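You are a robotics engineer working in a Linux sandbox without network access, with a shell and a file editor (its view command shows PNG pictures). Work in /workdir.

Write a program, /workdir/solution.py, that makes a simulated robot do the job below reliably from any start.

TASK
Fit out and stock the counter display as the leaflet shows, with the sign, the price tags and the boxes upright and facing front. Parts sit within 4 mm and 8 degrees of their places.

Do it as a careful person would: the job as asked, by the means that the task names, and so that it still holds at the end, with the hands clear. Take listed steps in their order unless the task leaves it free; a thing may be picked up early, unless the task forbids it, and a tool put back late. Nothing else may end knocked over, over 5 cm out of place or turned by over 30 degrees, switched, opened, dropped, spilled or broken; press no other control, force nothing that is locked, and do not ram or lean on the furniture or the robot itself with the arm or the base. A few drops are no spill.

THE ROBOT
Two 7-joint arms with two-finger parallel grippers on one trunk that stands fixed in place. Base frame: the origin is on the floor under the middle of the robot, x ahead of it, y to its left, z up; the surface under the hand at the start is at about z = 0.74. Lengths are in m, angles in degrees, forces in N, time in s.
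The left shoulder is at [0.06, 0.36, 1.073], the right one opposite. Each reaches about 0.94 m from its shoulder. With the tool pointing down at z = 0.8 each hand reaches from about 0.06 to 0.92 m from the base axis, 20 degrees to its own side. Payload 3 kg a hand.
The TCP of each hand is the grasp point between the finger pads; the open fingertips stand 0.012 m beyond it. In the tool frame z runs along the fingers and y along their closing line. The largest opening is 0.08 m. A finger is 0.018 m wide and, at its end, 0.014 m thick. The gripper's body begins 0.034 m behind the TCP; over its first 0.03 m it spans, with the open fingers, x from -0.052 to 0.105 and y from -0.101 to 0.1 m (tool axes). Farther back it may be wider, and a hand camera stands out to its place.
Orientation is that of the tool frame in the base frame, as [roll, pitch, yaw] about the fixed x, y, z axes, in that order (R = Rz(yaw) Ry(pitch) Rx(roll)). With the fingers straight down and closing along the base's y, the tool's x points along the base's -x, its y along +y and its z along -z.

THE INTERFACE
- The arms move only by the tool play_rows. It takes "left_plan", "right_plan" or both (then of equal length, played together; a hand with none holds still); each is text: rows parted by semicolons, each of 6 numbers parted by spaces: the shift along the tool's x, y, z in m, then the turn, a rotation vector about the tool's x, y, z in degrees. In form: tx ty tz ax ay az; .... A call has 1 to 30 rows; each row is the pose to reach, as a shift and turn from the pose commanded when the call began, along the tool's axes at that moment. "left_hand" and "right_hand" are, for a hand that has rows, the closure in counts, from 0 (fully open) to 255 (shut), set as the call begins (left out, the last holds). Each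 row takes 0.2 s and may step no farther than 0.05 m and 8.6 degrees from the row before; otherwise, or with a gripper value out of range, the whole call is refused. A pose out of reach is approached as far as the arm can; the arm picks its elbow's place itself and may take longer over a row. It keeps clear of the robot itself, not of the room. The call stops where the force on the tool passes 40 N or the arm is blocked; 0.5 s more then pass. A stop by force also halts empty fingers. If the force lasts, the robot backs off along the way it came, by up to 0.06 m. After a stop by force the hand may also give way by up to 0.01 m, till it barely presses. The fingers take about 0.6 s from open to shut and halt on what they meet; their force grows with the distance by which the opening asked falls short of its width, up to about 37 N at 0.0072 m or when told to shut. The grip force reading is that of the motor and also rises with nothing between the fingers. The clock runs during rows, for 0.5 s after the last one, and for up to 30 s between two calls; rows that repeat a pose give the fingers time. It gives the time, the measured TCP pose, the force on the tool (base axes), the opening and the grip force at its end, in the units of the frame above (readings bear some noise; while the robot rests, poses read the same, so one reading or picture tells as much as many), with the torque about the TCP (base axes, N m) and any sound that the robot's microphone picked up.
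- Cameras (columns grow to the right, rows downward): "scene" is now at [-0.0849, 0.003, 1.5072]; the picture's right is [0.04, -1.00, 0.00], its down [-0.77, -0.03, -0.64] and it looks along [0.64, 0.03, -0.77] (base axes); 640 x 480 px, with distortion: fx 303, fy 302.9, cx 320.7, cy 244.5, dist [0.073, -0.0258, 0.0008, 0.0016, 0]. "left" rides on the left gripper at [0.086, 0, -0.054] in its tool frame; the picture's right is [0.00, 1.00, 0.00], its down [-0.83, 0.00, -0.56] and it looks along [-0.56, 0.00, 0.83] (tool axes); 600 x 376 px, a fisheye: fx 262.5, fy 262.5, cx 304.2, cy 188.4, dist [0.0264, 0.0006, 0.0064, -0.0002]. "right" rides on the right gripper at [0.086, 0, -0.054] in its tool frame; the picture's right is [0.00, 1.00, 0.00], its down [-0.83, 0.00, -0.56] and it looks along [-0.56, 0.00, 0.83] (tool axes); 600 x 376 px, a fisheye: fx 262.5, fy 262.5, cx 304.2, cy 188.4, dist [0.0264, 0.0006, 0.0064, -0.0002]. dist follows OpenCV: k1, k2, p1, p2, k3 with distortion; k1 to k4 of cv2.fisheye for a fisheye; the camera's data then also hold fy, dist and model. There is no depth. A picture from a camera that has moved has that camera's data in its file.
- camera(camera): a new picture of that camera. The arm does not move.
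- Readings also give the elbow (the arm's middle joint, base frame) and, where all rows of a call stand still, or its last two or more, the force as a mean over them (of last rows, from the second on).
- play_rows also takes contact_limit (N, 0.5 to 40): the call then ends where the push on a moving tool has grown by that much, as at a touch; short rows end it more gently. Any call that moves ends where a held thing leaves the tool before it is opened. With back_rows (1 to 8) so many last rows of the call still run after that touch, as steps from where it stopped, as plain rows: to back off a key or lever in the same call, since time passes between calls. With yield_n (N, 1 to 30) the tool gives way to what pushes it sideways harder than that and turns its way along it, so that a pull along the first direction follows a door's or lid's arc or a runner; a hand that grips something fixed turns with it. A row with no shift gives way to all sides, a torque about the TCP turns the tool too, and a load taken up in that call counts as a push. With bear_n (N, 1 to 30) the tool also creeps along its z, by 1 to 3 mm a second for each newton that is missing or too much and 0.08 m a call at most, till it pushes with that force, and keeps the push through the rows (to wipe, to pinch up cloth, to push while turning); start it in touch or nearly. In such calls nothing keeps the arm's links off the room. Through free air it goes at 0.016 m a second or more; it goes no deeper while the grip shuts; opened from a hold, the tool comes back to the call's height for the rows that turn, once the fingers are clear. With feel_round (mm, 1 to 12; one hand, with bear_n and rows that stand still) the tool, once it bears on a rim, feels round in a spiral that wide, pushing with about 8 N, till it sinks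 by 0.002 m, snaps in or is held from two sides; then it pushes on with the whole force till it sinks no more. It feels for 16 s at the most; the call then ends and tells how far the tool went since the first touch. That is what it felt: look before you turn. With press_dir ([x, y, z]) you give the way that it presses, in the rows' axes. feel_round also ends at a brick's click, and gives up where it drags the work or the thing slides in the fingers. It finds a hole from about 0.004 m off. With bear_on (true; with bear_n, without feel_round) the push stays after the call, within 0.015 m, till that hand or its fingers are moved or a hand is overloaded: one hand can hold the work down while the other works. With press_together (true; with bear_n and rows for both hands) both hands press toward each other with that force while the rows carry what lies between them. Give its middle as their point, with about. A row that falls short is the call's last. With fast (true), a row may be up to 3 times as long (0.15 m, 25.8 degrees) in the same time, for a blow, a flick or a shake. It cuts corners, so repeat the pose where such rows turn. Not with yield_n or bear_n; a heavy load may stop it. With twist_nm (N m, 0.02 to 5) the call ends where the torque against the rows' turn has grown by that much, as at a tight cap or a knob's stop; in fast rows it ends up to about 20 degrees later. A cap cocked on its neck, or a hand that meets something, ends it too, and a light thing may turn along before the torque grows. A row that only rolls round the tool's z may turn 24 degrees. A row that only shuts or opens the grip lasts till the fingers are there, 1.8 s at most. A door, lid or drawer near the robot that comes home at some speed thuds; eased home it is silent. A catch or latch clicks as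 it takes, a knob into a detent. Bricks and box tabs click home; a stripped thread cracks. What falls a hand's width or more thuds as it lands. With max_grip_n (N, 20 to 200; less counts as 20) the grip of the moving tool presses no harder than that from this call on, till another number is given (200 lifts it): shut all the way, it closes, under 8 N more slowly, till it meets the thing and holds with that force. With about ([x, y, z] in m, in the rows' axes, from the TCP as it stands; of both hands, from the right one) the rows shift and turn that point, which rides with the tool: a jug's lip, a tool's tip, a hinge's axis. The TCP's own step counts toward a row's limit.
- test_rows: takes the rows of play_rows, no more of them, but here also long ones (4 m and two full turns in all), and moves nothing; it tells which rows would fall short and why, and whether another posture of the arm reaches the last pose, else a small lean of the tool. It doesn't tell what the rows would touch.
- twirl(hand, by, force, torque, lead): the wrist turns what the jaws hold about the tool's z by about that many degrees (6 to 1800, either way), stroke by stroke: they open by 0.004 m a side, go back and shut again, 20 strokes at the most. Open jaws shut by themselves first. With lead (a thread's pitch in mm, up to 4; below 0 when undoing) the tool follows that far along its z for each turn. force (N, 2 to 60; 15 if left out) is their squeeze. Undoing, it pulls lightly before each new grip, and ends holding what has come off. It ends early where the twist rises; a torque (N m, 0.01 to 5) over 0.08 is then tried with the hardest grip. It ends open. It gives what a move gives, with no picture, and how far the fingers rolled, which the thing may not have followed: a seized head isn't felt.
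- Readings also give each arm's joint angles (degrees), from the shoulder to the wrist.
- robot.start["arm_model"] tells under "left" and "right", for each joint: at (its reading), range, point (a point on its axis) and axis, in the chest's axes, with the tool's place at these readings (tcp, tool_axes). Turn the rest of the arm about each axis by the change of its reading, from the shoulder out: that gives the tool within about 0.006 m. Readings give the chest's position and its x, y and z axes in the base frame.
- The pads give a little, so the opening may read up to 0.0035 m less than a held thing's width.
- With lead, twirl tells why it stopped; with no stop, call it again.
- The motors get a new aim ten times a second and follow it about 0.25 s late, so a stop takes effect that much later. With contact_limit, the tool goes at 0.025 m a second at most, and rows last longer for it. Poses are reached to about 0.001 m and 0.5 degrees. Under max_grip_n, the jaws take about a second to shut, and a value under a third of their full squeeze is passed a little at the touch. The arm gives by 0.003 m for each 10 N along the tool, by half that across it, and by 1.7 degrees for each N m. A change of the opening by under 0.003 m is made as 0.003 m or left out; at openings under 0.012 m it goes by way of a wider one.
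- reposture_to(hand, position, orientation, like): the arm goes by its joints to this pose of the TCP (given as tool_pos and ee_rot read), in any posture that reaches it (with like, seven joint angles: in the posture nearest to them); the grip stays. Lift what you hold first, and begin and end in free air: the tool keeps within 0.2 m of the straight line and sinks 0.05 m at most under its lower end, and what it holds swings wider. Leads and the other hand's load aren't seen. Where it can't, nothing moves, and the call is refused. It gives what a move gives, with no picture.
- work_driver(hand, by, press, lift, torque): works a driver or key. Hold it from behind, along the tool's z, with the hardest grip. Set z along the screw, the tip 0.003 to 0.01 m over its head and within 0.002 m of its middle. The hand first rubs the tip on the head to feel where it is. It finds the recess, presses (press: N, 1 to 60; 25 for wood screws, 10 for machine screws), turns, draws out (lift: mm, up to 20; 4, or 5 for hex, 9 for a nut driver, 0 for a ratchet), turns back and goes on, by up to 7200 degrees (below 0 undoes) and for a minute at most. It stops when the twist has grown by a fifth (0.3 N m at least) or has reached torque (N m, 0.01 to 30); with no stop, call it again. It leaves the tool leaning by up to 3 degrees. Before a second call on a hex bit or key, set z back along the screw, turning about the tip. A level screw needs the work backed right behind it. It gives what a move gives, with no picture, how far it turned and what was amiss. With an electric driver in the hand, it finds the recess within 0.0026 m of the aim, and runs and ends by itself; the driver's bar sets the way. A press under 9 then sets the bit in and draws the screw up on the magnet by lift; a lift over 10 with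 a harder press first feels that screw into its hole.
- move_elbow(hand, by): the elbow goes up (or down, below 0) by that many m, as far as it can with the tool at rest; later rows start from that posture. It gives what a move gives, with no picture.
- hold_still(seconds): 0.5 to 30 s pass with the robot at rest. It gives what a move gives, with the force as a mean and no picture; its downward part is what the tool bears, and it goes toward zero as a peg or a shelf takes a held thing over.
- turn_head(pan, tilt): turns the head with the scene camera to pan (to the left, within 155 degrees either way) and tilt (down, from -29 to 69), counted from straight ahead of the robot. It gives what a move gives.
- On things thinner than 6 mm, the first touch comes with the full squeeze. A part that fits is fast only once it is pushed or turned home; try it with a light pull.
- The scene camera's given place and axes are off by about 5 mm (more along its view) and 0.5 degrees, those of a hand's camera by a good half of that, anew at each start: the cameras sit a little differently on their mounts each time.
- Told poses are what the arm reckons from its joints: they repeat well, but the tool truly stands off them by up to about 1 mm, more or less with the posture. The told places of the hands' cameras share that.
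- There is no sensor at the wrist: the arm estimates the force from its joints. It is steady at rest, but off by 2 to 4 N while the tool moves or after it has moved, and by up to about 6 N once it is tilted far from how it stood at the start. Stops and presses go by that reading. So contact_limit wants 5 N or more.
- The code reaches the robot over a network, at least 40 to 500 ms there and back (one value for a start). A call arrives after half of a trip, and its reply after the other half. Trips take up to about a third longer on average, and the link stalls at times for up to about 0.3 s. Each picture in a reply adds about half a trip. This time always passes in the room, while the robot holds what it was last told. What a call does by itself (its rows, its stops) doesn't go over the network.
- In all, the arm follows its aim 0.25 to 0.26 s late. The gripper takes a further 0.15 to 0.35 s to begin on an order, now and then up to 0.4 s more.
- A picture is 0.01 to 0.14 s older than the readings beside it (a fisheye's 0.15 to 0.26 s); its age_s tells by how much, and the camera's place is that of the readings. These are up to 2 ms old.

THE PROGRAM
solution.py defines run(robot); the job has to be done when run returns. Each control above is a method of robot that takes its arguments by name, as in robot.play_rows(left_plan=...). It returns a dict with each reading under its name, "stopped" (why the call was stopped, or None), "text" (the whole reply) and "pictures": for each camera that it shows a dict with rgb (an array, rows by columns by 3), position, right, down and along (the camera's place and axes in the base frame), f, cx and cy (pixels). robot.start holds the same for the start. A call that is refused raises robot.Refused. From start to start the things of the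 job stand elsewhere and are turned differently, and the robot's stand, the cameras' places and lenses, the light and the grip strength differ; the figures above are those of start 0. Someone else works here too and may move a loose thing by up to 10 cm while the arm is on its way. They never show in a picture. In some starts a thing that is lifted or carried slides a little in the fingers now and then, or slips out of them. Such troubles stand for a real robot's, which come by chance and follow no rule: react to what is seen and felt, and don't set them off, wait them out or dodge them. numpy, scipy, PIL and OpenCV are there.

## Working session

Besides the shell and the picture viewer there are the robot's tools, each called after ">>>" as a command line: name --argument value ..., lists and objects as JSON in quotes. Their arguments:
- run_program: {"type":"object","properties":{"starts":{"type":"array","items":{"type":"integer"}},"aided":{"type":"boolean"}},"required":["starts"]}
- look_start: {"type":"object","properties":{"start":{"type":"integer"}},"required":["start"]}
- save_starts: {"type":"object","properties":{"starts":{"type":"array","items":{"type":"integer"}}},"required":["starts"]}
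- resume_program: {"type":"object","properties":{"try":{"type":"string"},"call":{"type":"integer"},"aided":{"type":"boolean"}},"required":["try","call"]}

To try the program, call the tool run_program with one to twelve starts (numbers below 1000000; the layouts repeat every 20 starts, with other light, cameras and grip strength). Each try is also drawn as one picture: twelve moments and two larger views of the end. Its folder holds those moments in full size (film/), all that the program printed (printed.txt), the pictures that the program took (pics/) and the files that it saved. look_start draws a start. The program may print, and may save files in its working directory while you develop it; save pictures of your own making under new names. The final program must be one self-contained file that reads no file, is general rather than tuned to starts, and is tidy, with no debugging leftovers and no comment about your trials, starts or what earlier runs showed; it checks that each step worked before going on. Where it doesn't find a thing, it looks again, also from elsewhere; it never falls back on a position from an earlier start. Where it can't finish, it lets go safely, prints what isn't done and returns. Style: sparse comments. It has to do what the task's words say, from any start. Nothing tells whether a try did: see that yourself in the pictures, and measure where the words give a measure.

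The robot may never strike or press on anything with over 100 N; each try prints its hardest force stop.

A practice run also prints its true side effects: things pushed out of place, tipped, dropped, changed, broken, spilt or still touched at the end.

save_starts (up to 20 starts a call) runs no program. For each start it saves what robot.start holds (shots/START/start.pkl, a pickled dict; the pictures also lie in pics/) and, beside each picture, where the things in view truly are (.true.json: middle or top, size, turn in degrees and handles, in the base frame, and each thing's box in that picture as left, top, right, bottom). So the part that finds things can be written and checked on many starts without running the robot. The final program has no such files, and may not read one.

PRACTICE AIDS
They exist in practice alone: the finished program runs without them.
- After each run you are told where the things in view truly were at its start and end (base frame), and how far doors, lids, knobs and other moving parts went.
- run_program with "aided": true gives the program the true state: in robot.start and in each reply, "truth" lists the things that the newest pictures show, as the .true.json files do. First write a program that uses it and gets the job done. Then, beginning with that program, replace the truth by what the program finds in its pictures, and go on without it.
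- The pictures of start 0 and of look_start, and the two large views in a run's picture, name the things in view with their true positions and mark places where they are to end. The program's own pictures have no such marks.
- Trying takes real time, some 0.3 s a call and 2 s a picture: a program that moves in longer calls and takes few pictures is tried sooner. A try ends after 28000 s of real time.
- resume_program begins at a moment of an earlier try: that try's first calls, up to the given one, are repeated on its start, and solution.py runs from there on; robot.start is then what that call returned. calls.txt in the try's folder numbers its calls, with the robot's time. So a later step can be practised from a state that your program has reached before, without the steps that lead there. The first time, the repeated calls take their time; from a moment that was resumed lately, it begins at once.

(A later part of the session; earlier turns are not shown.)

```bash
cd /workdir && cat src/p2_vision.py
```

```text
# ---------------------------------------------------------------- pictures

def ramp(x, zero, one):
    return np.clip((x - zero) / (one - zero), 0, 1)


def white_point(rgb):
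    """The colour of the bright grey surfaces in a picture."""
    px = rgb[::3, ::3].reshape(-1, 3).astype(float)
    px = px[(px.max(1) > 60) & (px.max(1) < 245)]
    tint = np.ones(3)
    for limit in (0.35, 0.2, 0.12):
        q = px / tint
        grey = px[1 - q.min(1) / q.max(1) < limit]
        if len(grey) < 50:
            return np.full(3, 170.0)
        grey = grey[grey.sum(1) >= np.median(grey.sum(1))]
        tint = np.median(grey / grey.mean(1, keepdims=True), 0)
    return tint * np.percentile(grey.mean(1), 70)


# Hue from and to in degrees, and the saturations at which the colour begins and is sure.
HUES = {'red': (-15, 20, 0.25, 0.42), 'orange': (27, 41.5, 0.72, 0.85), 'yellow': (41, 60, 0.3, 0.45),
        'green': (72, 165, 0.22, 0.38), 'blue': (200, 245, 0.25, 0.42), 'wood': (22, 40, 0.18, 0.32)}


class View:
    """A picture with its camera."""

    def __init__(self, picture, mount=np.eye(4), white=None, hand=None, opening=None):
        self.hand, self.opening = hand, opening
        u, _, v = np.linalg.svd(np.array([picture['right'], picture['down'], picture['along']], float).T)
        self.told = frame(picture['position'], u @ v)
        self.pose, self.tool = self.told @ mount, self.told @ inv(CAMERA)
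        self.focal = np.array([picture['f'], picture.get('fy', picture['f'])])
        self.centre = np.array([picture['cx'], picture['cy']])
        self.dist = np.array(picture['dist'], float)
        self.fisheye = picture['model'] == 'fisheye'
        self.white = white_point(picture['rgb']) if white is None else white
        self.rgb = cv2.GaussianBlur((picture['rgb'] / self.white).astype(np.float32), (0, 0), 0.6)
        self.hsv = cv2.cvtColor(self.rgb, cv2.COLOR_RGB2HSV)
        self.colours = {}
        self.usable = np.zeros(self.rgb.shape[:2], np.uint8)
        self.usable[3:-3, 3:-3] = 1
        if self.fisheye:
            rows, cols = np.indices(self.usable.shape)
            self.usable[np.hypot(cols - self.centre[0], rows - self.centre[1]) > 1.06 * self.focal[0]] = 0
        self.in_frame = self.usable.copy()
        if hand:
            self.cover(placed(self.tool, fingers(opening) + PALM))

    @property
    def eye(self):
        return self.pose[:3, 3]

    def project(self, P):
        q = (P - self.eye) @ self.pose[:3, :3]
        k = self.dist
        if self.fisheye:
            r = np.hypot(q[..., 0], q[..., 1]) + 1e-12
            t = np.arctan2(r, q[..., 2])
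            xy = q[..., :2] * (t * np.polyval([*k[::-1], 1], np.minimum(t * t, 2.5)) / r)[..., None]
        else:
            x, y = np.moveaxis(q[..., :2] / np.maximum(q[..., 2:], 1e-3), -1, 0)
            r2 = np.minimum(x * x + y * y, 2.5)
            grow = np.polyval([k[4], k[1], k[0], 1], r2)
            xy = np.stack([x * grow + 2 * k[2] * x * y + k[3] * (r2 + 2 * x * x),
                           y * grow + 2 * k[3] * x * y + k[2] * (r2 + 2 * y * y)], -1)
        return xy * self.focal + self.centre

    def cover(self, solids, margin=2.5 * MM):
        """Marks the pixels that these solids fill as unusable."""
        corners = np.array(list(product((-1, 0, 1), repeat=3)))
        for s in solids:
            size = s.half + margin
            pieces = int(size.max() / 0.008) + 1
            along = np.eye(3)[size.argmax()] * size / pieces
            for k in range(1 - pieces, pieces, 2):
                uv = self.project(apply(s.pose, corners * (size - along * (pieces - 1)) + k * along))
                cv2.fillConvexPoly(self.usable, cv2.convexHull(uv.clip(-2000, 2000).round().astype(np.int32)), 0)

    def sample(self, image, uv):
        return map_coordinates(image, [uv[..., 1], uv[..., 0]], order=1)

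    def shows(self, P, solids=(), mask=None):
        mask = np.float32(self.usable if mask is None else mask)
        return (self.sample(mask, self.project(P)) > 0.99) & ~hidden(P, self.eye, solids)

    def colour(self, name):
        """How surely each pixel has this colour, from 0 to 1."""
        if name not in self.colours:
            self.colours[name] = self.classify(name)
        return self.colours[name]

    def classify(self, name):
        hue, sat, value = np.moveaxis(self.hsv, -1, 0)
        if name == 'dark':
            return ramp(value / (cv2.morphologyEx(value, cv2.MORPH_CLOSE, np.ones((21, 21))) + 0.02), 0.75, 0.5)
        if name in ('white', 'silver'):
            return np.maximum(ramp(sat, 0.27, 0.15) * ramp(value, 0.25, 0.4), self.colour('blue'))
        first, last, faint, strong = HUES[name]
        hue = (hue + 60) % 360 - 60
        found = ramp(hue, first - 2, first + 2) * ramp(hue, last + 2, last - 2) * ramp(sat, faint, strong)
        if name == 'wood':
            found = found * ramp(sat, 0.88, 0.78)
        return found * ramp(value, 0.08, 0.16)


def hidden(P, eye, solids):
    """Which of the points lie behind one of the solids."""
    out = np.zeros(len(P), bool)
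    for s in solids:
        back = inv(s.pose)
        p, half = apply(back, P), s.half - 0.4 * MM
        d = apply(back, eye) - p + 1e-12
        a, b = (-half - p) / d, (half - p) / d
        enter, leave = np.minimum(a, b).max(1).clip(0, 1), np.maximum(a, b).min(1).clip(0, 1)
        hit = enter < leave
        if s.round:
            t = np.clip(-(p * d)[:, 1:].sum(1) / (d * d)[:, 1:].sum(1), enter, leave)
            hit &= norm((p + t[:, None] * d)[:, 1:], axis=1) < half[1]
        out |= hit
    return out


# ---------------------------------------------------------------- fitting models to edges

def outline(solid, eye, creases=False):
    """Points on a solid's visible edges, with their tangents and outward normals."""
    e, half, axes = apply(inv(solid.pose), eye), solid.half, np.eye(3)
    step = max(norm(np.maximum(abs(e) - half, 0)) / 70, 0.7 * MM)
    parts = []

    def line(middle, axis, normal):
        n = max(int(2 * half[axis] / step), 2)
        along = np.linspace(-1, 1, n) * max(half[axis] - 0.6 * step, 0.2 * half[axis])
        parts.append([middle + np.outer(along, axes[axis]), np.tile(axes[axis], (n, 1)), np.tile(normal, (n, 1))])

    def radial(angle):
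        return np.stack([0 * angle, np.cos(angle), np.sin(angle)], -1)

    if solid.round:
        facing, span = np.arctan2(e[2], e[1]), np.arccos(min(half[1] / norm(e[1:]), 1))
        out = radial(np.arange(-np.pi, np.pi, step / half[1]))
        for s in (-1, 1):
            line(half[1] * radial(facing + s * span), 0, radial(facing + s * span))
            rim = s * (half[0] - BEVEL) * axes[0] + (half[1] - BEVEL) * out
            outward, endward = ((e - rim) * out).sum(1), s * (e - rim)[:, 0]
            normal = unit(abs(endward)[:, None] * out + abs(outward)[:, None] * s * axes[0])
            parts.append([x[outward * endward < 0] for x in (rim + BEVEL * normal, np.cross(axes[0], out), normal)])
    else:
        for a, sb, sc in product(range(3), (-1, 1), (-1, 1)):
            b, c = (a + 1) % 3, (a + 2) % 3
            faces = int(sb * e[b] > half[b]) + int(sc * e[c] > half[c])
            if faces == 1 or (faces == 2 and creases):
                normal = sb * axes[b] + sc * axes[c]
                line(normal * half, a, normal)
    if not parts:
        return np.zeros((3, 0, 3))
    P, tangent, normal = (np.concatenate(x) for x in zip(*parts))
    return apply(solid.pose, P), tangent @ solid.pose[:3, :3].T, normal @ solid.pose[:3, :3].T


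# Model points; the pixels they move outward per metre; the pixels to the edge found; its weight.
Edges = namedtuple('Edges', 'P slope miss weight')


def find_edges(view, solids, blockers, reach, style, creases=False, mask=None):
    """Seeks the solids' outline within reach pixels. The style is 'dark', 'light' or the solids' colour."""
    P, tangent, normal = (np.concatenate(x) for x in zip(*[outline(s, view.eye, creases) for s in solids]))
    uv = view.project(P)
    jac = np.stack([(view.project(P + 1e-5 * a) - uv) / 1e-5 for a in np.eye(3)], -1)
    along = np.einsum('nij,nj->ni', jac, tangent)
    across = unit(along)[:, ::-1] * [1, -1]
    slope = np.einsum('ni,nij->nj', across, jac)
    side = np.where((slope * normal).sum(1, keepdims=True) < 0, -1, 1)
    keep = view.shows(P, blockers, mask) & (norm(along, axis=1) > 0.3 * norm(slope, axis=1))
    P, uv, across, slope = P[keep], uv[keep], (across * side)[keep], (slope * side)[keep]
    if not len(P):
        return Edges(P, slope, np.zeros(0), np.zeros(0))

    s = np.arange(-reach - 1.5, reach + 1.51, 0.25)
    probes = uv[:, None] + s[:, None] * across[:, None]
    r, g, b = (gaussian_filter1d(view.sample(view.rgb[..., c], probes), 2, order=1) * 4 for c in range(3))
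    light, trust = (r + g + b) / 3, np.ones(r.shape)
    if style in ('dark', 'light'):
        strength = light if style == 'dark' else abs(light)
    else:
        strength = np.sqrt((r - g) ** 2 + ((r + g) / 2 - b) ** 2 + (0.6 * light) ** 2)
        trust = ramp(gaussian_filter1d(view.sample(view.colour(style), probes), 5, order=1) * 4, 0.08, 0.02)
    left, mid, right = strength[:, 4:-6], strength[:, 5:-5], strength[:, 6:-4]
    peaks = np.where((mid >= left) & (mid > right), mid * trust[:, 5:-5], 0)
    best = np.arange(len(P)), (peaks * np.exp(-0.5 * (s[5:-5] / reach) ** 2)).argmax(1)
    bend = np.minimum(left[best] - 2 * mid[best] + right[best], -1e-9)
    miss = s[5:-5][best[1]] + 0.25 * np.clip(0.5 * (left[best] - right[best]) / bend, -1, 1)
    return Edges(P, slope, miss, ramp(peaks[best], 0.015, 0.06))


def leverage(edges, T):
    """How the edge points move in the picture with a small shift and turn of frame T."""
    return np.c_[edges.slope @ T[:3, :3], np.cross(edges.P - T[:3, 3], edges.slope) @ T[:3, :3]]


def robust_step(J, miss, weight, sigma, drift, scale):
    """A Gauss-Newton step that heeds the prior, from which the values have drifted so far."""
    step = np.zeros(len(sigma))
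    for width in (3 * scale, 1.5 * scale, scale, scale):
        w = weight / (1 + ((miss - J @ step) / width) ** 2) ** 2 / 1.5 ** 2
        H = J.T @ (J * w[:, None]) + np.diag(sigma ** -2.0)
        step = np.linalg.solve(H, J.T @ (w * miss) - drift / sigma ** 2)
    return step


def spread(x, y, z, roll, pitch, yaw):
    return np.maximum([x * MM, y * MM, z * MM, roll * DEG, pitch * DEG, yaw * DEG], 1e-6)


# The pose; the share of the visible outline that met an edge; how many points did; that share at the ends.
Fit = namedtuple('Fit', 'pose support count ends')


def fit_pose(edges_at, start, sigma, reaches):
    pose, sigma, fringe = start, np.r_[sigma, 0.4], 0.0
    for reach in reaches:
        edges = edges_at(pose, reach)
        J = np.c_[leverage(edges, pose), np.ones(len(edges.P))]
        drift = np.r_[offset(start, pose), 0]
        step = robust_step(J, edges.miss, edges.weight, sigma, drift, reach / 2.5)
        pose, fringe = pose @ nudge(step), step[6]
    met = (abs(edges.miss - J @ step) < 1.0) & (edges.weight > 0.3)
    ends = abs(unit(edges.slope) @ pose[:3, 0]) > 0.4
    return Fit(pose, met.sum() / max(len(met), 1), met.sum(), (met[ends].sum() + 1) / (ends.sum() + 1))


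def join(edge_sets):
    return Edges(*(np.concatenate(x) for x in zip(*edge_sets)))


def fit_thing(views, thing, blockers, sigma, reaches=(5, 4, 3, 2, 2)):
    def edges_at(pose, reach):
        solid = thing.solid._replace(pose=pose)
        return join([find_edges(v, [solid], blockers, reach, thing.kind.colour, thing.kind == BOX) for v in views])
    return fit_pose(edges_at, thing.pose, sigma, reaches)


def refit(views, thing, blockers, sigma, starts=(0, -6, 6)):
    """The best of the fits that start so many mm along the thing."""
    fits = [fit_thing(views, Thing(thing.kind, thing.pose @ shift(x * MM)), blockers, sigma) for x in starts]
    return max(fits, key=lambda fit: fit.support + 0.01 * (fit is fits[0]))


def display_edges(view, pose, blockers, reach):
    blockers = placed(pose, DISPLAY) + blockers
    return join([find_edges(view, placed(pose, HOLDERS + BASE), blockers, reach, 'dark'),
                 find_edges(view, placed(pose, TIERS + WALLS), blockers, reach, 'light')])


def fit_display(view, pose, blockers, focus):
    """The display's pose in this picture, judged mostly by its edges near the point focus."""
    def edges_at(T, reach):
        edges = display_edges(view, T, blockers, reach)
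        return edges._replace(weight=edges.weight * (1 + 5 * ramp(norm(edges.P - focus, axis=1), 0.09, 0.04)))
    return fit_pose(edges_at, pose, spread(1.5, 1.5, 0.4, 0, 0, 0.2), (5, 3, 2, 1.5))


def calibrate(views, pose, blockers):
    """Fits the display's pose and the hand cameras' mounts to the display's and the finger pads' edges."""
    sigma = np.r_[spread(30, 30, 1, 0, 0, 5), np.tile(spread(2.5, 2.5, 4, 0.3, 0.3, 0.3), 2),
                  np.full(3 * len(views), 0.5 * MM), 0.4]
    x = np.zeros(len(sigma))
    for reach in (10, 7, 5, 3, 2, 1.5, 1.5):
        rows, found = [], []
        for n, view in enumerate(views):
            m, own = 6 + 6 * HANDS.index(view.hand), 18 + 3 * n
            view.pose = frame(x[own:own + 3]) @ view.told @ nudge(x[m:m + 6])
            seen = display_edges(view, pose @ nudge(x), blockers, reach)
            tips = placed(frame(x[own:own + 3]) @ view.tool, pads(view.opening))
            tips = find_edges(view, tips, [], 1.5 * reach, 'dark', mask=view.in_frame)
            edges, k = join([seen, tips._replace(weight=tips.weight * (reach < 6))]), len(seen.P)
            J = np.zeros((len(edges.P), len(x)))
            J[:, m:m + 6], J[:, -1] = -leverage(edges, view.pose), 1
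            J[:k, :6], J[:k, own:own + 3] = leverage(seen, pose @ nudge(x)), -seen.slope
            rows.append(J)
            found.append(edges)
        J, edges = np.concatenate(rows), join(found)
        step = robust_step(J, edges.miss, edges.weight, sigma, x, reach / 2.5)
        x[:-1] += step[:-1]
    met = (abs(edges.miss - J @ step) < 1.0) & (edges.weight > 0.3)
    mounts = {hand: nudge(x[6 + 6 * i:]) for i, hand in enumerate(HANDS)}
    return Fit(pose @ nudge(x), met.mean(), met.sum(), 1), mounts


# ---------------------------------------------------------------- prints and held things

def detail(image, blur):
    return cv2.GaussianBlur(image, (0, 0), blur) - cv2.GaussianBlur(image, (0, 0), 2.5 * blur)


def faces_backward(view, thing, blockers):
    """Whether the picture shows that the thing's printed front is on its +y side."""
    a, b, c = np.array(thing.kind.half) / MM
    eye = apply(inv(thing.pose), view.eye)
    heights = (0.55, 0.85) if thing.kind == BOX else (-0.2, 0.65)
    P = apply(thing.pose, grid(np.linspace(-0.7, 0.7, 40) * a, [np.sign(eye[1]) * b], np.linspace(*heights, 20) * c))
    if abs(eye[1]) - b * MM < 0.15 * norm(eye) or view.shows(P, blockers).mean() < 0.9:
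        return False
    red, green, blue = (view.sample(view.rgb[..., k], view.project(P)).reshape(40, 20) + 0.03 for k in range(3))
    if thing.kind == BOX:
        printed = ramp(np.median(green / red), 0.85, 1.0)
    else:
        printed = ramp(abs(detail(np.log(red + green + (3 if thing.kind == SIGN else 1) * blue), 0.8)).mean(), 0.013, 0.022)
    return printed == (eye[1] > 0)


def fit_held_plate(view, kind, grip, sigma):
    """Fits a plate that is seen edge-on between the fingers; its sides tell only its sideways place."""
    hand, side = placed(view.tool, fingers(view.opening) + PALM), view.tool[:3, 1]

    def edges_at(T, reach):
        edges = find_edges(view, [Thing(kind, T @ inv(grip)).solid], hand, reach, kind.colour, mask=view.in_frame)
        across = abs(unit(edges.slope) @ side) > 0.7
        slope = np.where(across[:, None], np.outer(edges.slope @ side, side), edges.slope)
        return edges._replace(slope=slope, weight=edges.weight * np.where(across, 0.3, 1))
    return inv(fit_pose(edges_at, view.tool, sigma, (14, 9, 5, 3, 2)).pose @ inv(grip)) @ view.tool


def slide(before, after, kind, grip):
    """How a held box or roll has moved in the tool's frame between two pictures, and how well its print matched."""
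    a, b, c = np.array(kind.half) / MM
    ends = grid((-a, a), *[np.arange(-0.8 * b, 0.8 * b, 1.2)] * 2)
    top = grid(np.arange(3 - a, a - 3, 1.2), np.arange(-0.65 * b, 0.65 * b, 1.2), [c])
    if kind.form == 'roll':
        top[:, 2] = np.sqrt(top[:, 2] ** 2 - top[:, 1] ** 2)
    held = Thing(kind, inv(grip) @ turn('x', np.arctan2(grip[1, 2], -grip[2, 2]) / DEG))
    P = apply(held.pose, np.r_[ends[norm(ends[:, 1:], axis=1) < 0.8 * b * MM], top])
    P = P[before.shows(apply(before.tool, P), placed(before.tool, [held.solid])) & (P[:, 0] > -0.015)]

    def print_at(view, blur, Q):
        red, green, blue = np.moveaxis(view.rgb.clip(0.03, 1.1), -1, 0)
        layers = np.log(red + green + blue), 3 * (red - green) / (red + green + blue)
        uv = view.project(apply(view.tool, Q))
        return np.concatenate([view.sample(np.tanh(4 * detail(layer, blur)), uv) for layer in layers], -1)

    rng, best = np.random.default_rng(0), np.zeros(3)
    for blur, count, size in ((6, 1500, 1), (4, 800, 0.6), (3, 400, 0.25), (1.5, 300, 0.1), (1.5, 200, 0.03)):
        interest = abs(print_at(before, blur, P)).reshape(2, -1).sum(0) + 0.05
        Q = P[rng.choice(len(P), 400, p=interest / interest.sum())]
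        X = np.r_[[best, 0 * best], best + rng.normal(size=(count, 3)) * size * [5, 4, 5]]
        moves = np.array([nudge([x * MM, 0, z * MM, 0, pitch * DEG, 0]) for x, z, pitch in X])
        match = unit(print_at(after, blur, Q @ moves[:, :3, :3].transpose(0, 2, 1) + moves[:, None, :3, 3]))
        match = match @ unit(print_at(before, blur, Q))
        k = (match - 0.01 * norm(X, axis=1)).argmax()
        best = X[k]
    return moves[k], match[k]


# ---------------------------------------------------------------- searching by colour

def sweep(view, probes, centre, extent, cell, yaws):
    """Scores level poses about centre by probes of (image, points that should be lit in it); best first."""
    n = int(extent / cell)
    pad = int(max(norm(points[:, :2], axis=1).max() for _, points in probes) / cell) + 1
    ticks = np.arange(-n - pad, n + pad + 1) * cell
    x, y = np.meshgrid(centre[0] + ticks, centre[1] + ticks, indexing='ij')
    score, pixels = np.ones((len(yaws), 2 * n + 1, 2 * n + 1), np.float32), {}
    for image, points in probes:
        image, layers = np.float32(np.where(view.usable, image, 0.3)), {}
        for z in set(points[:, 2]):
            if z not in pixels:
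                pixels[z] = view.project(np.dstack([x, y, np.full(x.shape, centre[2] + z)])).astype(np.float32)
            layers[z] = cv2.remap(image, pixels[z], None, cv2.INTER_LINEAR, borderValue=0.3)
        for plane, yaw in zip(score, yaws):
            cells = np.round(apply(turn('z', yaw), points)[:, :2] / cell).astype(int) + pad
            total = np.zeros_like(plane)
            for (i, j), z in zip(cells, points[:, 2]):
                total += layers[z][i:i + 2 * n + 1, j:j + 2 * n + 1]
            plane *= total / len(points)
    score = np.array([cv2.GaussianBlur(plane, (0, 0), 0.7) for plane in score])
    best, which, found = score.max(0), score.argmax(0), []
    x, y = x[pad:-pad, pad:-pad], y[pad:-pad, pad:-pad]
    length = norm(probes[0][1][:, :2], axis=1).max()
    while len(found) < 8 and best.max() > 0.15:
        p = np.unravel_index(best.argmax(), best.shape)
        pose = shift(x[p], y[p], centre[2]) @ turn('z', yaws[which[p]])
        found.append((best[p], pose))
        local = abs(np.dstack([x - x[p], y - y[p]]) @ pose[:2, :2])
        best[(local[..., 0] < 1.7 * length) & (local[..., 1] < 0.035)] = 0
    return found


def grid(xs, ys, zs):
    return np.array(list(product(xs, ys, zs)), float) * MM


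def both(values):
    return [s * v for v in values for s in (-1, 1)]


def spot_display(view, near=None):
    """Likely poses of the display, from its dark holders on light tiers."""
    dark = view.colour('dark')
    bars = [apply(s.pose, np.outer(np.linspace(-0.8, 0.8, 7), s.half * (s.half == s.half.max())) + s.half * [0, 0, 0.6])
            for s in HOLDERS]
    floors = [grid(both([25, 70, 120, 170, 205]), [y - 45, y - 25, y + 25, y + 45], [z]) for y, z in (LOWER, UPPER)]
    probes = [(dark, np.concatenate(bars).round(4)), (view.colour('white') * (1 - dark), np.concatenate(floors))]
    if near is None:
        return sweep(view, probes, (0.65, 0, TABLE), 0.45, 4 * MM, np.arange(0, 360, 3))
    return sweep(view, probes, near[:3, 3], 0.05, 2 * MM, heading(near) + np.arange(-6, 6.1, 1))


def colour_probes(view, kind, gap):
    """What a thing of this kind should look like, gap mm inside and outside its outline."""
    a, b, c = np.array(kind.half) / MM
    own, along = view.colour(kind.colour), np.linspace(gap - a, a - gap, 9)
    if kind.form == 'plate':
        face = grid(along, [0], [c - 1.5 * gap, c / 2, 0])
        around = np.r_[grid(both([a + gap]), [0], [0, c / 2, c - gap]), grid(along[1::2], [0], [c + 3 * gap])]
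        if kind in (SIGN, DIVIDER):
            return [(own, face), (1 - own, around)]
        wood = np.maximum(view.colour('wood'), view.colour('orange'))
        rim = np.r_[grid(along, [0], [c]), grid(both([a - 1.5]), [0], [0, c / 2])]
        board = grid(along[::2], both([16]), [-c])
        return [(cv2.dilate(own, np.ones((2, 2))), rim), (1 - wood, face), (wood, around[:6]), (np.maximum(wood, 0.4), np.r_[around[6:], board])]
    if kind.form == 'box':
        around = np.r_[grid(along[::2], both([b + 12]), [c]), grid(both([a + 2 * gap]), [-12, 0, 12], [c])]
        return [(own, grid(along, [gap - b, 0, b - gap], [c])), (1 - 0.7 * own, around)]
    inside = grid(both([15, 45, 75, a - gap] if kind == SILVER else [60, 75, a - gap]), [gap + 2 - b, 0, b - gap - 2], [8])
    around = np.r_[grid(along[::2], both([b + gap + 3]), [0]), grid(both([a + 2 * gap]), [-10, 0, 10], [18])]
    return [(own, inside), (1 - own, around)]


def footing(kind):
    """Height of a thing's middle in the rack or on a tray."""
    return TABLE + kind.half[2] + (10 * MM if kind.form == 'plate' else 3.8 * MM)


def spot(view, kind, centre, extent, cell):
    """Likely poses of things of this kind that stand at the height of centre, best first."""
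    return sweep(view, colour_probes(view, kind, 1.5 * cell / MM), centre, extent, cell, np.arange(0, 180, 3))


def holder(thing):
    """The slotted holder round a standing plate's foot."""
    a, _, c = np.array(thing.kind.half) / MM
    return placed(thing.pose, [block(-a - 5, a + 5, -5.7, 5.7, -c - 1, (30 if thing.kind == SIGN else 15) - c)])


def spot_leaflet(view):
    """The leaflet on its stand: a leaning printed sheet, brighter than what lies behind it."""
    value = view.hsv[..., 2]
    busy = ramp(cv2.blur(abs(value - cv2.blur(value, (3, 3))), (5, 5)), 0.006, 0.016)
    paper = ramp(cv2.dilate(value, np.ones((3, 3))), 0.75, 0.95) * view.colour('white')
    sheet = grid(np.linspace(-190, 190, 9), [0], np.linspace(-120, 120, 7))
    rim, around = (np.r_[grid(np.linspace(-200, 200, 9), [0], [149 + k]), grid(both([210 + k]), [0], [0, 60, 120])]
                   for k in (-10, 22))
    probes = [(image, apply(LEAFLET.pose, P).round(3)) for image, P in ((busy, sheet), (paper, rim), (1 - busy, around))]
    return sweep(view, probes, (0.85, 0, TABLE), 0.8, 6 * MM, np.arange(-135, -44, 3))
```

```bash
cd /workdir && cat src/p3_plan.py src/p4_body.py
```

```text
# ---------------------------------------------------------------- reach and clearance

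RULED_OUT = 40


class Chain:
    """One arm's kinematics, with the elbow kept up."""

    def __init__(self, start, hand):
        model = start['arm_model'][hand]
        chest = frame(start['chest position'], np.array(start['chest axes']).T)
        self.points = apply(chest, model['point'])
        self.axes = unit(np.array(model['axis']) @ chest[:3, :3].T)
        self.home = chest @ frame(model['tcp'], np.array(model['tool_axes']).T)
        self.zero = np.array(model['at']) * DEG
        self.low, self.high = (np.array(model['range']) + [6, -6]).T * DEG
        self.low[3] = 36 * DEG
        self.low[2] = self.high[2] = 0

    def forward(self, q):
        T, points, axes = np.tile(np.eye(4), (len(q), 1, 1)), [], []
        for point, axis, angle in zip(self.points, self.axes, (q - self.zero).T):
            points.append(T[:, :3, :3] @ point + T[:, :3, 3])
            axes.append(T[:, :3, :3] @ axis)
            joint = np.tile(np.eye(4), (len(q), 1, 1))
            joint[:, :3, :3] = Rotation.from_rotvec(np.outer(angle, axis)).as_matrix()
            joint[:, :3, 3] = point - joint[:, :3, :3] @ point
            T = T @ joint
        return T @ self.home, np.stack(points, 1), np.stack(axes, 1)

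    def bearings(self, T):
        """The direction from the shoulder to the wrist, and the tool's twist from it."""
        wrist = T[:, :3, 3] - 0.207 * T[:, :3, 2] - self.points[0]
        bearing, M = np.arctan2(wrist[:, 1], wrist[:, 0]), T @ DOWN
        return bearing, np.arctan2(M[:, 1, 0] - M[:, 0, 1], M[:, 0, 0] + M[:, 1, 1]) - bearing

    def solve(self, T):
        """Joint angles that come nearest to each pose, and by how much they miss it."""
        (bearing, twist), (_, twist0) = self.bearings(T), self.bearings(self.home[None])
        q = np.tile(np.array([0, 25, 0, 100, 0, 55, 0]) * DEG, (len(T), 1))
        q[:, 0] = self.axes[0, 2] * bearing
        middle = (self.low[6] + self.high[6]) / 2
        q[:, 6] = (self.zero[6] + self.axes[6, 2] * (twist - twist0) - middle + np.pi) % (2 * np.pi) - np.pi + middle
        q = q.clip(self.low, self.high)
        for _ in range(16):
            at, points, axes = self.forward(q)
            swing = Rotation.from_matrix(T[:, :3, :3] @ at[:, :3, :3].transpose(0, 2, 1)).as_rotvec()
            error = np.c_[T[:, :3, 3] - at[:, :3, 3], swing]
            J = np.concatenate([np.cross(axes, at[:, None, :3, 3] - points), axes], 2)
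            free = np.ones(q.shape)
            for _ in range(2):
                K = J * free[..., None]
                step = np.linalg.solve(K @ K.transpose(0, 2, 1) + 3e-4 * np.eye(7), K @ error[..., None])[..., 0]
                free[((q <= self.low) & (step <= 0)) | ((q >= self.high) & (step >= 0))] = 0
            q = (q + step / np.maximum(abs(step).max(1, keepdims=True) / 0.35, 1)).clip(self.low, self.high)
        return q, norm(error * [1, 1, 1, 0.2, 0.2, 0.2], axis=1)

    def strain(self, T):
        """A cost for postures near the end of the arm's reach or of a joint's travel."""
        q, miss = self.solve(T)
        room = np.minimum(q - self.low, self.high - q)[:, [1, 4, 5, 6]].min(1) / DEG
        cost = 3 * ramp(q[:, 3] / DEG, 65, 36) ** 2 + 3 * ramp(room, 20, 0) ** 2 + 3 * ramp(abs(q[:, 4]) / DEG, 40, 130)
        return cost + ramp(q[:, 3] / DEG, 150, 168) + (miss > 0.7 * MM) * (RULED_OUT + 300 * miss)


FAN = np.array([[0, np.cos(a), np.sin(a)] for a in np.arange(9, 180, 9) * DEG])


def clearance(poses, solids, obstacles):
    """For each pose, a lower bound of the gap between unrotated solids carried at it and the obstacles."""
    centres, halves = np.array([s.pose[:3, 3] for s in solids]), np.array([s.half for s in solids])
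    size = (norm(centres, axis=1) + norm(halves, axis=1)).max()
    gap = np.full(len(poses), 0.1)
    for obstacle in obstacles:
        T = inv(obstacle.pose) @ poses
        R = T[:, :3, :3]
        apart = abs(centres @ R.transpose(0, 2, 1) + T[:, None, :3, 3]) - halves @ abs(R).transpose(0, 2, 1)
        near = (apart - obstacle.half).max(2).min(1) < gap
        near &= norm(np.maximum(abs(T[:, :3, 3]) - obstacle.half, 0), axis=1) < size + gap
        if not near.any():
            continue
        T, R = T[near], R[near]
        own = R.transpose(0, 2, 1)
        fixed = np.r_[np.eye(3), FAN] if obstacle.round else np.eye(3)
        crossed = unit(np.cross(own[:, :, None], np.eye(3)).reshape(-1, 9, 3))
        n = np.concatenate([np.broadcast_to(fixed, (len(T), *fixed.shape)), own, crossed], 1)
        if obstacle.round:
            width = abs(n[..., 0]) * obstacle.half[0] + norm(n[..., 1:], axis=2) * obstacle.half[1]
        else:
            width = abs(n) @ obstacle.half
        width = width + (norm(n, axis=2) < 0.5)
        m = n @ R
        apart = abs(m @ centres.T + n @ T[:, :3, 3:]) - abs(m) @ halves.T - width[..., None]
        gap[near] = np.minimum(gap[near], apart.max(1).min(1))
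    return gap


def raised(T, height):
    return shift(z=height) @ T


# ---------------------------------------------------------------- choosing grasps

# pick and grip: the tool's pose in the thing's frame, taking and setting down; wide and slack: the
# openings for that; release: where the thing is let go, a roll perhaps just over its seat.
Grasp = namedtuple('Grasp', 'cost hand thing pick grip release wide slack')


def grip_poses(along, height, side, lean, roll):
    spin = Rotation.from_euler('x', roll[:, None], degrees=True).as_matrix()
    T = np.tile(np.eye(4), (len(along), 1, 1))
    T[:, :3, :3] = spin @ Rotation.from_euler('y', lean[:, None], degrees=True).as_matrix()
    T[:, :3, 3] = (spin[:, :, 2] * height[:, None] + np.outer(along, [1, 0, 0])) * MM
    return T @ turn('z', side) @ DOWN


def grasp_bounds(kind):
    """Limits in mm and degrees of: along, height, lean, roll, roll at the pick, drop, miss to the side."""
    a, _, c = np.array(kind.half) / MM
    if kind.form == 'roll':
        return np.array([[13 - a, a - 13], [3, 6], [-45, 45], [-45, 45], [-35, 35], [0, 11], [-9, 9]])
    height = [c - 16, c - 8] if kind.form == 'plate' else [c - 9, c - 3]
    return np.array([[11 - a, a - 11], height, [-60, 60], [0, 0], [0, 0], [0, 0], [0, 0]])


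def lift_height(kind):
    """How far a thing must rise to be clear of its holder or cradle."""
    return (42 if kind == SIGN else 27) * MM


def tightness(gap, enough, least):
    """A cost that grows as a gap falls under enough mm, and rules it out under least."""
    gap = gap / MM
    return 4 * np.maximum((enough - gap) / (enough - least), 0) ** 1.5 + RULED_OUT * (gap < least)


def best_opening(tools, openings, obstacles, enough):
    """Of the openings, widest first, the one that leaves the fingers most room, with its cost."""
    costs = np.array([tightness(clearance(tools, fingers(w), obstacles), enough, -1) + 0.3 * k
                      for k, w in enumerate(openings)])
    return costs.min(0), openings[costs.argmin(0)]


def place_costs(chain, kind, goal, side, X, obstacles):
    along, height, lean, roll, _, drop, miss = X.T
    a, width, c = kind.half[0], 2 * kind.half[1], kind.half[2]
    grips = grip_poses(along, height, side, lean, roll)
    release = np.tile(goal, (len(X), 1, 1))
    release[:, :3, 3] += (np.outer(drop, [0, 0, 1]) + np.outer(miss, goal[:3, 1])) * MM
    tools, bare = release @ grips, grip_poses(along, height, side, lean, 0 * roll)
    end = inv(bare @ CAMERA) @ [a if side else -a, 0, c, 1]
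    cost = 2 * (along * MM / a) ** 2 + (lean / 30) ** 2 + abs(lean) / 30 + (roll / 40) ** 2 + abs(roll) / 80
    cost += drop / 8 + abs(miss) / 8 + RULED_OUT * (abs(miss) > drop) + 0.1 * abs(height - grasp_bounds(kind)[1].mean())
    cost += 2.5 * ramp(np.arctan2(-end[:, 1], end[:, 2]) / DEG, 20, 36)
    cost += tightness(clearance(bare, PALM + WRIST, [Thing(kind, np.eye(4)).solid]), 12, 6)
    cost += tightness(clearance(tools, PALM + WRIST, obstacles), 14, 2.5)
    slacks = width + np.array([14, 9] if kind.form == 'plate' else [10, 6, 2.5]) * MM
    tight, slack = best_opening(tools, slacks, obstacles, 3)
    above = raised(tools, lift_height(kind) + 8 * MM)
    cost += tight + tightness(clearance(above, hand_solids(width), obstacles), 3, 0)
    return cost + np.maximum(chain.strain(tools), chain.strain(above)), grips, release, slack


def pick_costs(chain, thing, side, flip, X, obstacles):
    kind = thing.kind
    picks = turn('z', flip) @ grip_poses(X[:, 0], X[:, 1], side, X[:, 2], X[:, 4])
    tools = thing.pose @ picks
    wides = 2 * kind.half[1] + np.array([26, 16] if kind.form == 'plate' else [26, 16, 10, 6, 3]) * MM
    cost, wide = best_opening(tools, wides, obstacles, 6)
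    cost += tightness(clearance(tools, PALM + WRIST, obstacles), 14, 2.5) + abs(X[:, 4]) / 30
    cost += 2 * norm(tools[:, :2, 3] - chain.points[0, :2], axis=1)
    return cost + np.maximum(chain.strain(tools), chain.strain(raised(tools, lift_height(kind) + 8 * MM))), picks, wide


def choose_grasp(chains, things, goal, obstacles):
    """The best way to take one of the things to goal, or None. obstacles(thing) lists all but that thing."""
    kind, rng = things[0].kind, np.random.default_rng(0)
    low, high = grasp_bounds(kind).T
    flips = (0, 180) if kind.form == 'roll' or kind == DIVIDER else (0,)
    around = obstacles(things[0] if len(things) == 1 else None)
    seeds = []
    for (hand, chain), side in product(chains.items(), (0, 180)):
        near = [t for t in things if norm(t.pose[:3, 3] - chain.points[0]) < 1.05]
        if not near:
            continue
        X = rng.uniform(low, high, (1200 if kind.form == 'roll' else 300, len(low)))
        X[:, 2:] *= rng.choice([0, 1], X[:, 2:].shape, p=[0.35, 0.65])
        X[:, 5] = np.maximum(X[:, 5], abs(X[:, 6]))
        cost = place_costs(chain, kind, goal, side, X, around)[0]
        order = np.argsort(cost)[:40]
        for thing, flip in product(near, flips):
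            total = cost[order] + pick_costs(chain, thing, side, flip, X[order], obstacles(thing))[0]
            seeds.append((total.min(), hand, side, thing, flip, X[order[np.argsort(total)[:4]]]))
    best, tried = None, set()
    for first, hand, side, thing, flip, X in sorted(seeds, key=lambda s: s[0]):
        if (hand, side) in tried or (best and first > 1.5 * best.cost + 2 and best.cost < 5):
            continue
        tried.add((hand, side))
        for size in (0.12, 0.08, 0.05, 0.03, 0.015):
            mutants = np.repeat(X, 30, 0)
            mutants = mutants + rng.normal(size=mutants.shape) * (rng.random(mutants.shape) < 0.5) * size * (high - low)
            X = np.r_[X, mutants.clip(low, high)]
            cost, grips, release, slack = place_costs(chains[hand], kind, goal, side, X, around)
            more, picks, wide = pick_costs(chains[hand], thing, side, flip, X, obstacles(thing))
            order = np.argsort(cost + more)
            X, k = X[order[:4]], order[0]
        if cost[k] + more[k] < (best.cost if best else RULED_OUT):
            best = Grasp(cost[k] + more[k], hand, thing, picks[k], grips[k], release[k], wide[k], slack[k])
    return best


# ---------------------------------------------------------------- moving and looking

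class Setback(Exception):
    """A step went wrong; another attempt may still succeed."""


def twist(T):
    """The tool's turn about the vertical, in degrees from DOWN."""
    M = T @ DOWN
    return np.arctan2(M[1, 0] - M[0, 1], M[0, 0] + M[1, 1]) / DEG


def paced(path, stride, swing=7 * DEG):
    """Poses along a path, a stride or a swing apart at most, easing in and out."""
    steps = [offset(A, B) for A, B in zip(path, path[1:])]
    effort = np.cumsum([0] + [max(norm(d[:3]) / stride, norm(d[3:]) / swing) + 1e-9 for d in steps])
    if effort[-1] > 3 and stride > 0.01:
        shares = np.r_[0.3, 0.7, np.ones(int(np.ceil(effort[-1])) - 2), 0.7, 0.3]
    else:
        shares = np.ones(int(np.ceil(effort[-1])))
    marks = np.interp(np.cumsum(shares) / shares.sum() * effort[-1], effort, np.arange(len(path)))
    return [path[k] @ nudge(steps[k] * (m - k)) for m, k in zip(marks, np.minimum(marks.astype(int), len(steps) - 1))]


class Body:
    """The robot's controls in terms of poses."""

    def __init__(self, robot):
        self.robot, self.reading = robot, robot.start
        self.chains = {hand: Chain(robot.start, hand) for hand in HANDS}
        self.mounts = {hand: np.eye(4) for hand in HANDS}
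        self.whites = {}
        self.lenses = {hand: self.view(robot.start['pictures'][hand], hand) for hand in HANDS}

    def tool(self, hand):
        R = Rotation.from_euler('xyz', self.reading[hand + '_ee_rot'], degrees=True).as_matrix()
        return frame(self.reading[hand + '_tool_pos'], R)

    def opening(self, hand):
        return self.reading[hand + '_opening']

    def view(self, picture, camera):
        if camera == 'scene':
            return View(picture)
        return View(picture, self.mounts[camera], self.whites.get(camera), camera, self.tool(camera), self.opening(camera))

    def look(self, camera):
        reply = self.robot.camera(camera=camera)
        self.reading = {**self.reading, **reply}
        return self.view(reply['pictures'][camera], camera)

    def play(self, hand, poses, opening=None, rest=2, **options):
        """Goes through the poses and rests; tells why the move was stopped, or None."""
        poses = list(poses) + [poses[-1]] * rest
        if opening is not None:
            options[hand + '_hand'] = int(round(255 * np.clip(1 - opening / OPEN, 0, 1)))
        for chunk in np.array_split(poses, int(np.ceil(len(poses) / 22))):
            rows = [offset(self.tool(hand), T) / [1, 1, 1, DEG, DEG, DEG] for T in chunk]
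            options[hand + '_plan'] = '; '.join(' '.join(f'{x:.5f}' for x in row) for row in rows)
            self.reading = self.robot.play_rows(**options)
            if self.reading['stopped']:
                break
        return self.reading['stopped']

    def line(self, hand, *poses, stride=0.04, **options):
        return self.play(hand, paced([self.tool(hand), *poses], stride), **options)

    def settle(self, hand, pose):
        for _ in range(3):
            error = offset(self.tool(hand), pose)
            if norm(error[:3]) < 0.35 * MM and norm(error[3:]) < 0.2 * DEG:
                break
            if self.line(hand, pose, stride=0.01):
                raise Setback('stopped: ' + self.reading['stopped'])

    def feel(self, hand, pose, limit, stride=2.5 * MM):
        """Creeps toward pose until a touch; tells how far short it stopped."""
        self.line(hand, pose, stride=stride, rest=1, contact_limit=limit)
        return norm(self.tool(hand)[:3, 3] - pose[:3, 3])

    def grip(self, hand, opening):
        self.play(hand, [self.tool(hand)], opening, rest=5)

    def route(self, hand, goal, obstacles, load):
        """A path to goal by way of the joints, no higher than the obstacles ask."""
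        chain, start, best = self.chains[hand], self.tool(hand), None
        for height in (0, 0.9, 0.95, 1.0, 1.05, 1.1, 1.15, 1.2):
            ups = [raised(T, max(height - T[2, 3], 0)) for T in (start, goal)]
            stops = chain.solve(np.array([start, blend(start, ups[0], 0.5), *ups, blend(goal, ups[1], 0.5), goal]))[0]
            q = np.concatenate([np.linspace(a, b, int(abs(b - a).max() / (2 * DEG)) + 2) for a, b in zip(stops, stops[1:])])
            path = chain.forward(q)[0]
            gap = clearance(path, hand_solids(self.opening(hand)), obstacles)
            if load:
                gap = np.minimum(gap, clearance(path @ load.pose, [load._replace(pose=np.eye(4))], obstacles))
            gone = np.cumsum(np.r_[0, norm(np.diff(path[:, :3, 3], axis=0), axis=1)])
            wanted = np.minimum(np.minimum(gap[0] + 0.15 * gone, gap[-1] + 0.15 * (gone[-1] - gone)), 0.025)
            lack = (wanted - gap).max()
            if best is None or lack < best[0] - 1 * MM:
                best = lack, [start, *path[1:-1], goal], gap.min() - min(gap[0], gap[-1], 0)
            if lack < 2 * MM:
                break
        if best[2] < -1 * MM:
            raise Setback('no free way')
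        return best[1]

    def travel(self, hand, goal, obstacles, load=None):
        """Moves through free air, holding load (a solid in the tool's frame) if there is one."""
        if self.play(hand, paced(self.route(hand, goal, obstacles, load), 0.042)):
            raise Setback('stopped: ' + self.reading['stopped'])

    def untwist(self, hand):
        """Brings a drifted elbow back up; call it in free air."""
        chain, tool = self.chains[hand], self.tool(hand)
        q = chain.solve(tool[None])[0]
        joints = np.array(self.reading[hand + '_joint angles'])
        if abs(joints[2]) > 25:
            angles = Rotation.from_matrix(tool[:3, :3]).as_euler('xyz', degrees=True)
            try:
                self.reading = self.robot.reposture_to(hand=hand, position=tool[:3, 3].tolist(),
                                                       orientation=angles.tolist(), like=(q[0] / DEG).tolist())
            except self.robot.Refused:
                pass

    def vantages(self, hand, centre, points, distance, yaw, asides, obstacles):
        """Tool poses from which the hand's camera sees the points, as (cost, pose), best first."""
        poses, costs = [], []
        for dyaw, tilt, slant, aside, far in product([0, 180] + both([25, 50, 90, 135]), (0, 15, -15, -30),
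                                                     (23, 35), asides, (1, 1.3)):
            T = turn('z', yaw + dyaw) @ turn('y', tilt) @ DOWN
            ray = unit(np.array([-np.sin(slant * DEG), aside, np.cos(slant * DEG)]))
            poses.append(shift(*centre) @ T @ shift(*(-far * distance * ray - CAMERA[:3, 3])))
            costs.append(abs(dyaw) / 60 + abs(tilt) / 20 + (slant - 23) / 20 + 3 * (far - 1) + 0.5 * asides.index(aside))
        poses = np.array(poses)
        costs = costs + self.chains[hand].strain(poses) + tightness(clearance(poses, hand_solids(OPEN), obstacles), 50, 20)
        lens, found = self.lenses[hand], []
        for k in np.argsort(costs)[:40]:
            if costs[k] < min([RULED_OUT] + [cost for cost, _ in found]):
                lens.pose = poses[k] @ CAMERA
                found.append((costs[k] + 10 * (1 - lens.shows(points, obstacles).mean()), poses[k]))
        return sorted(found, key=lambda f: f[0])
```

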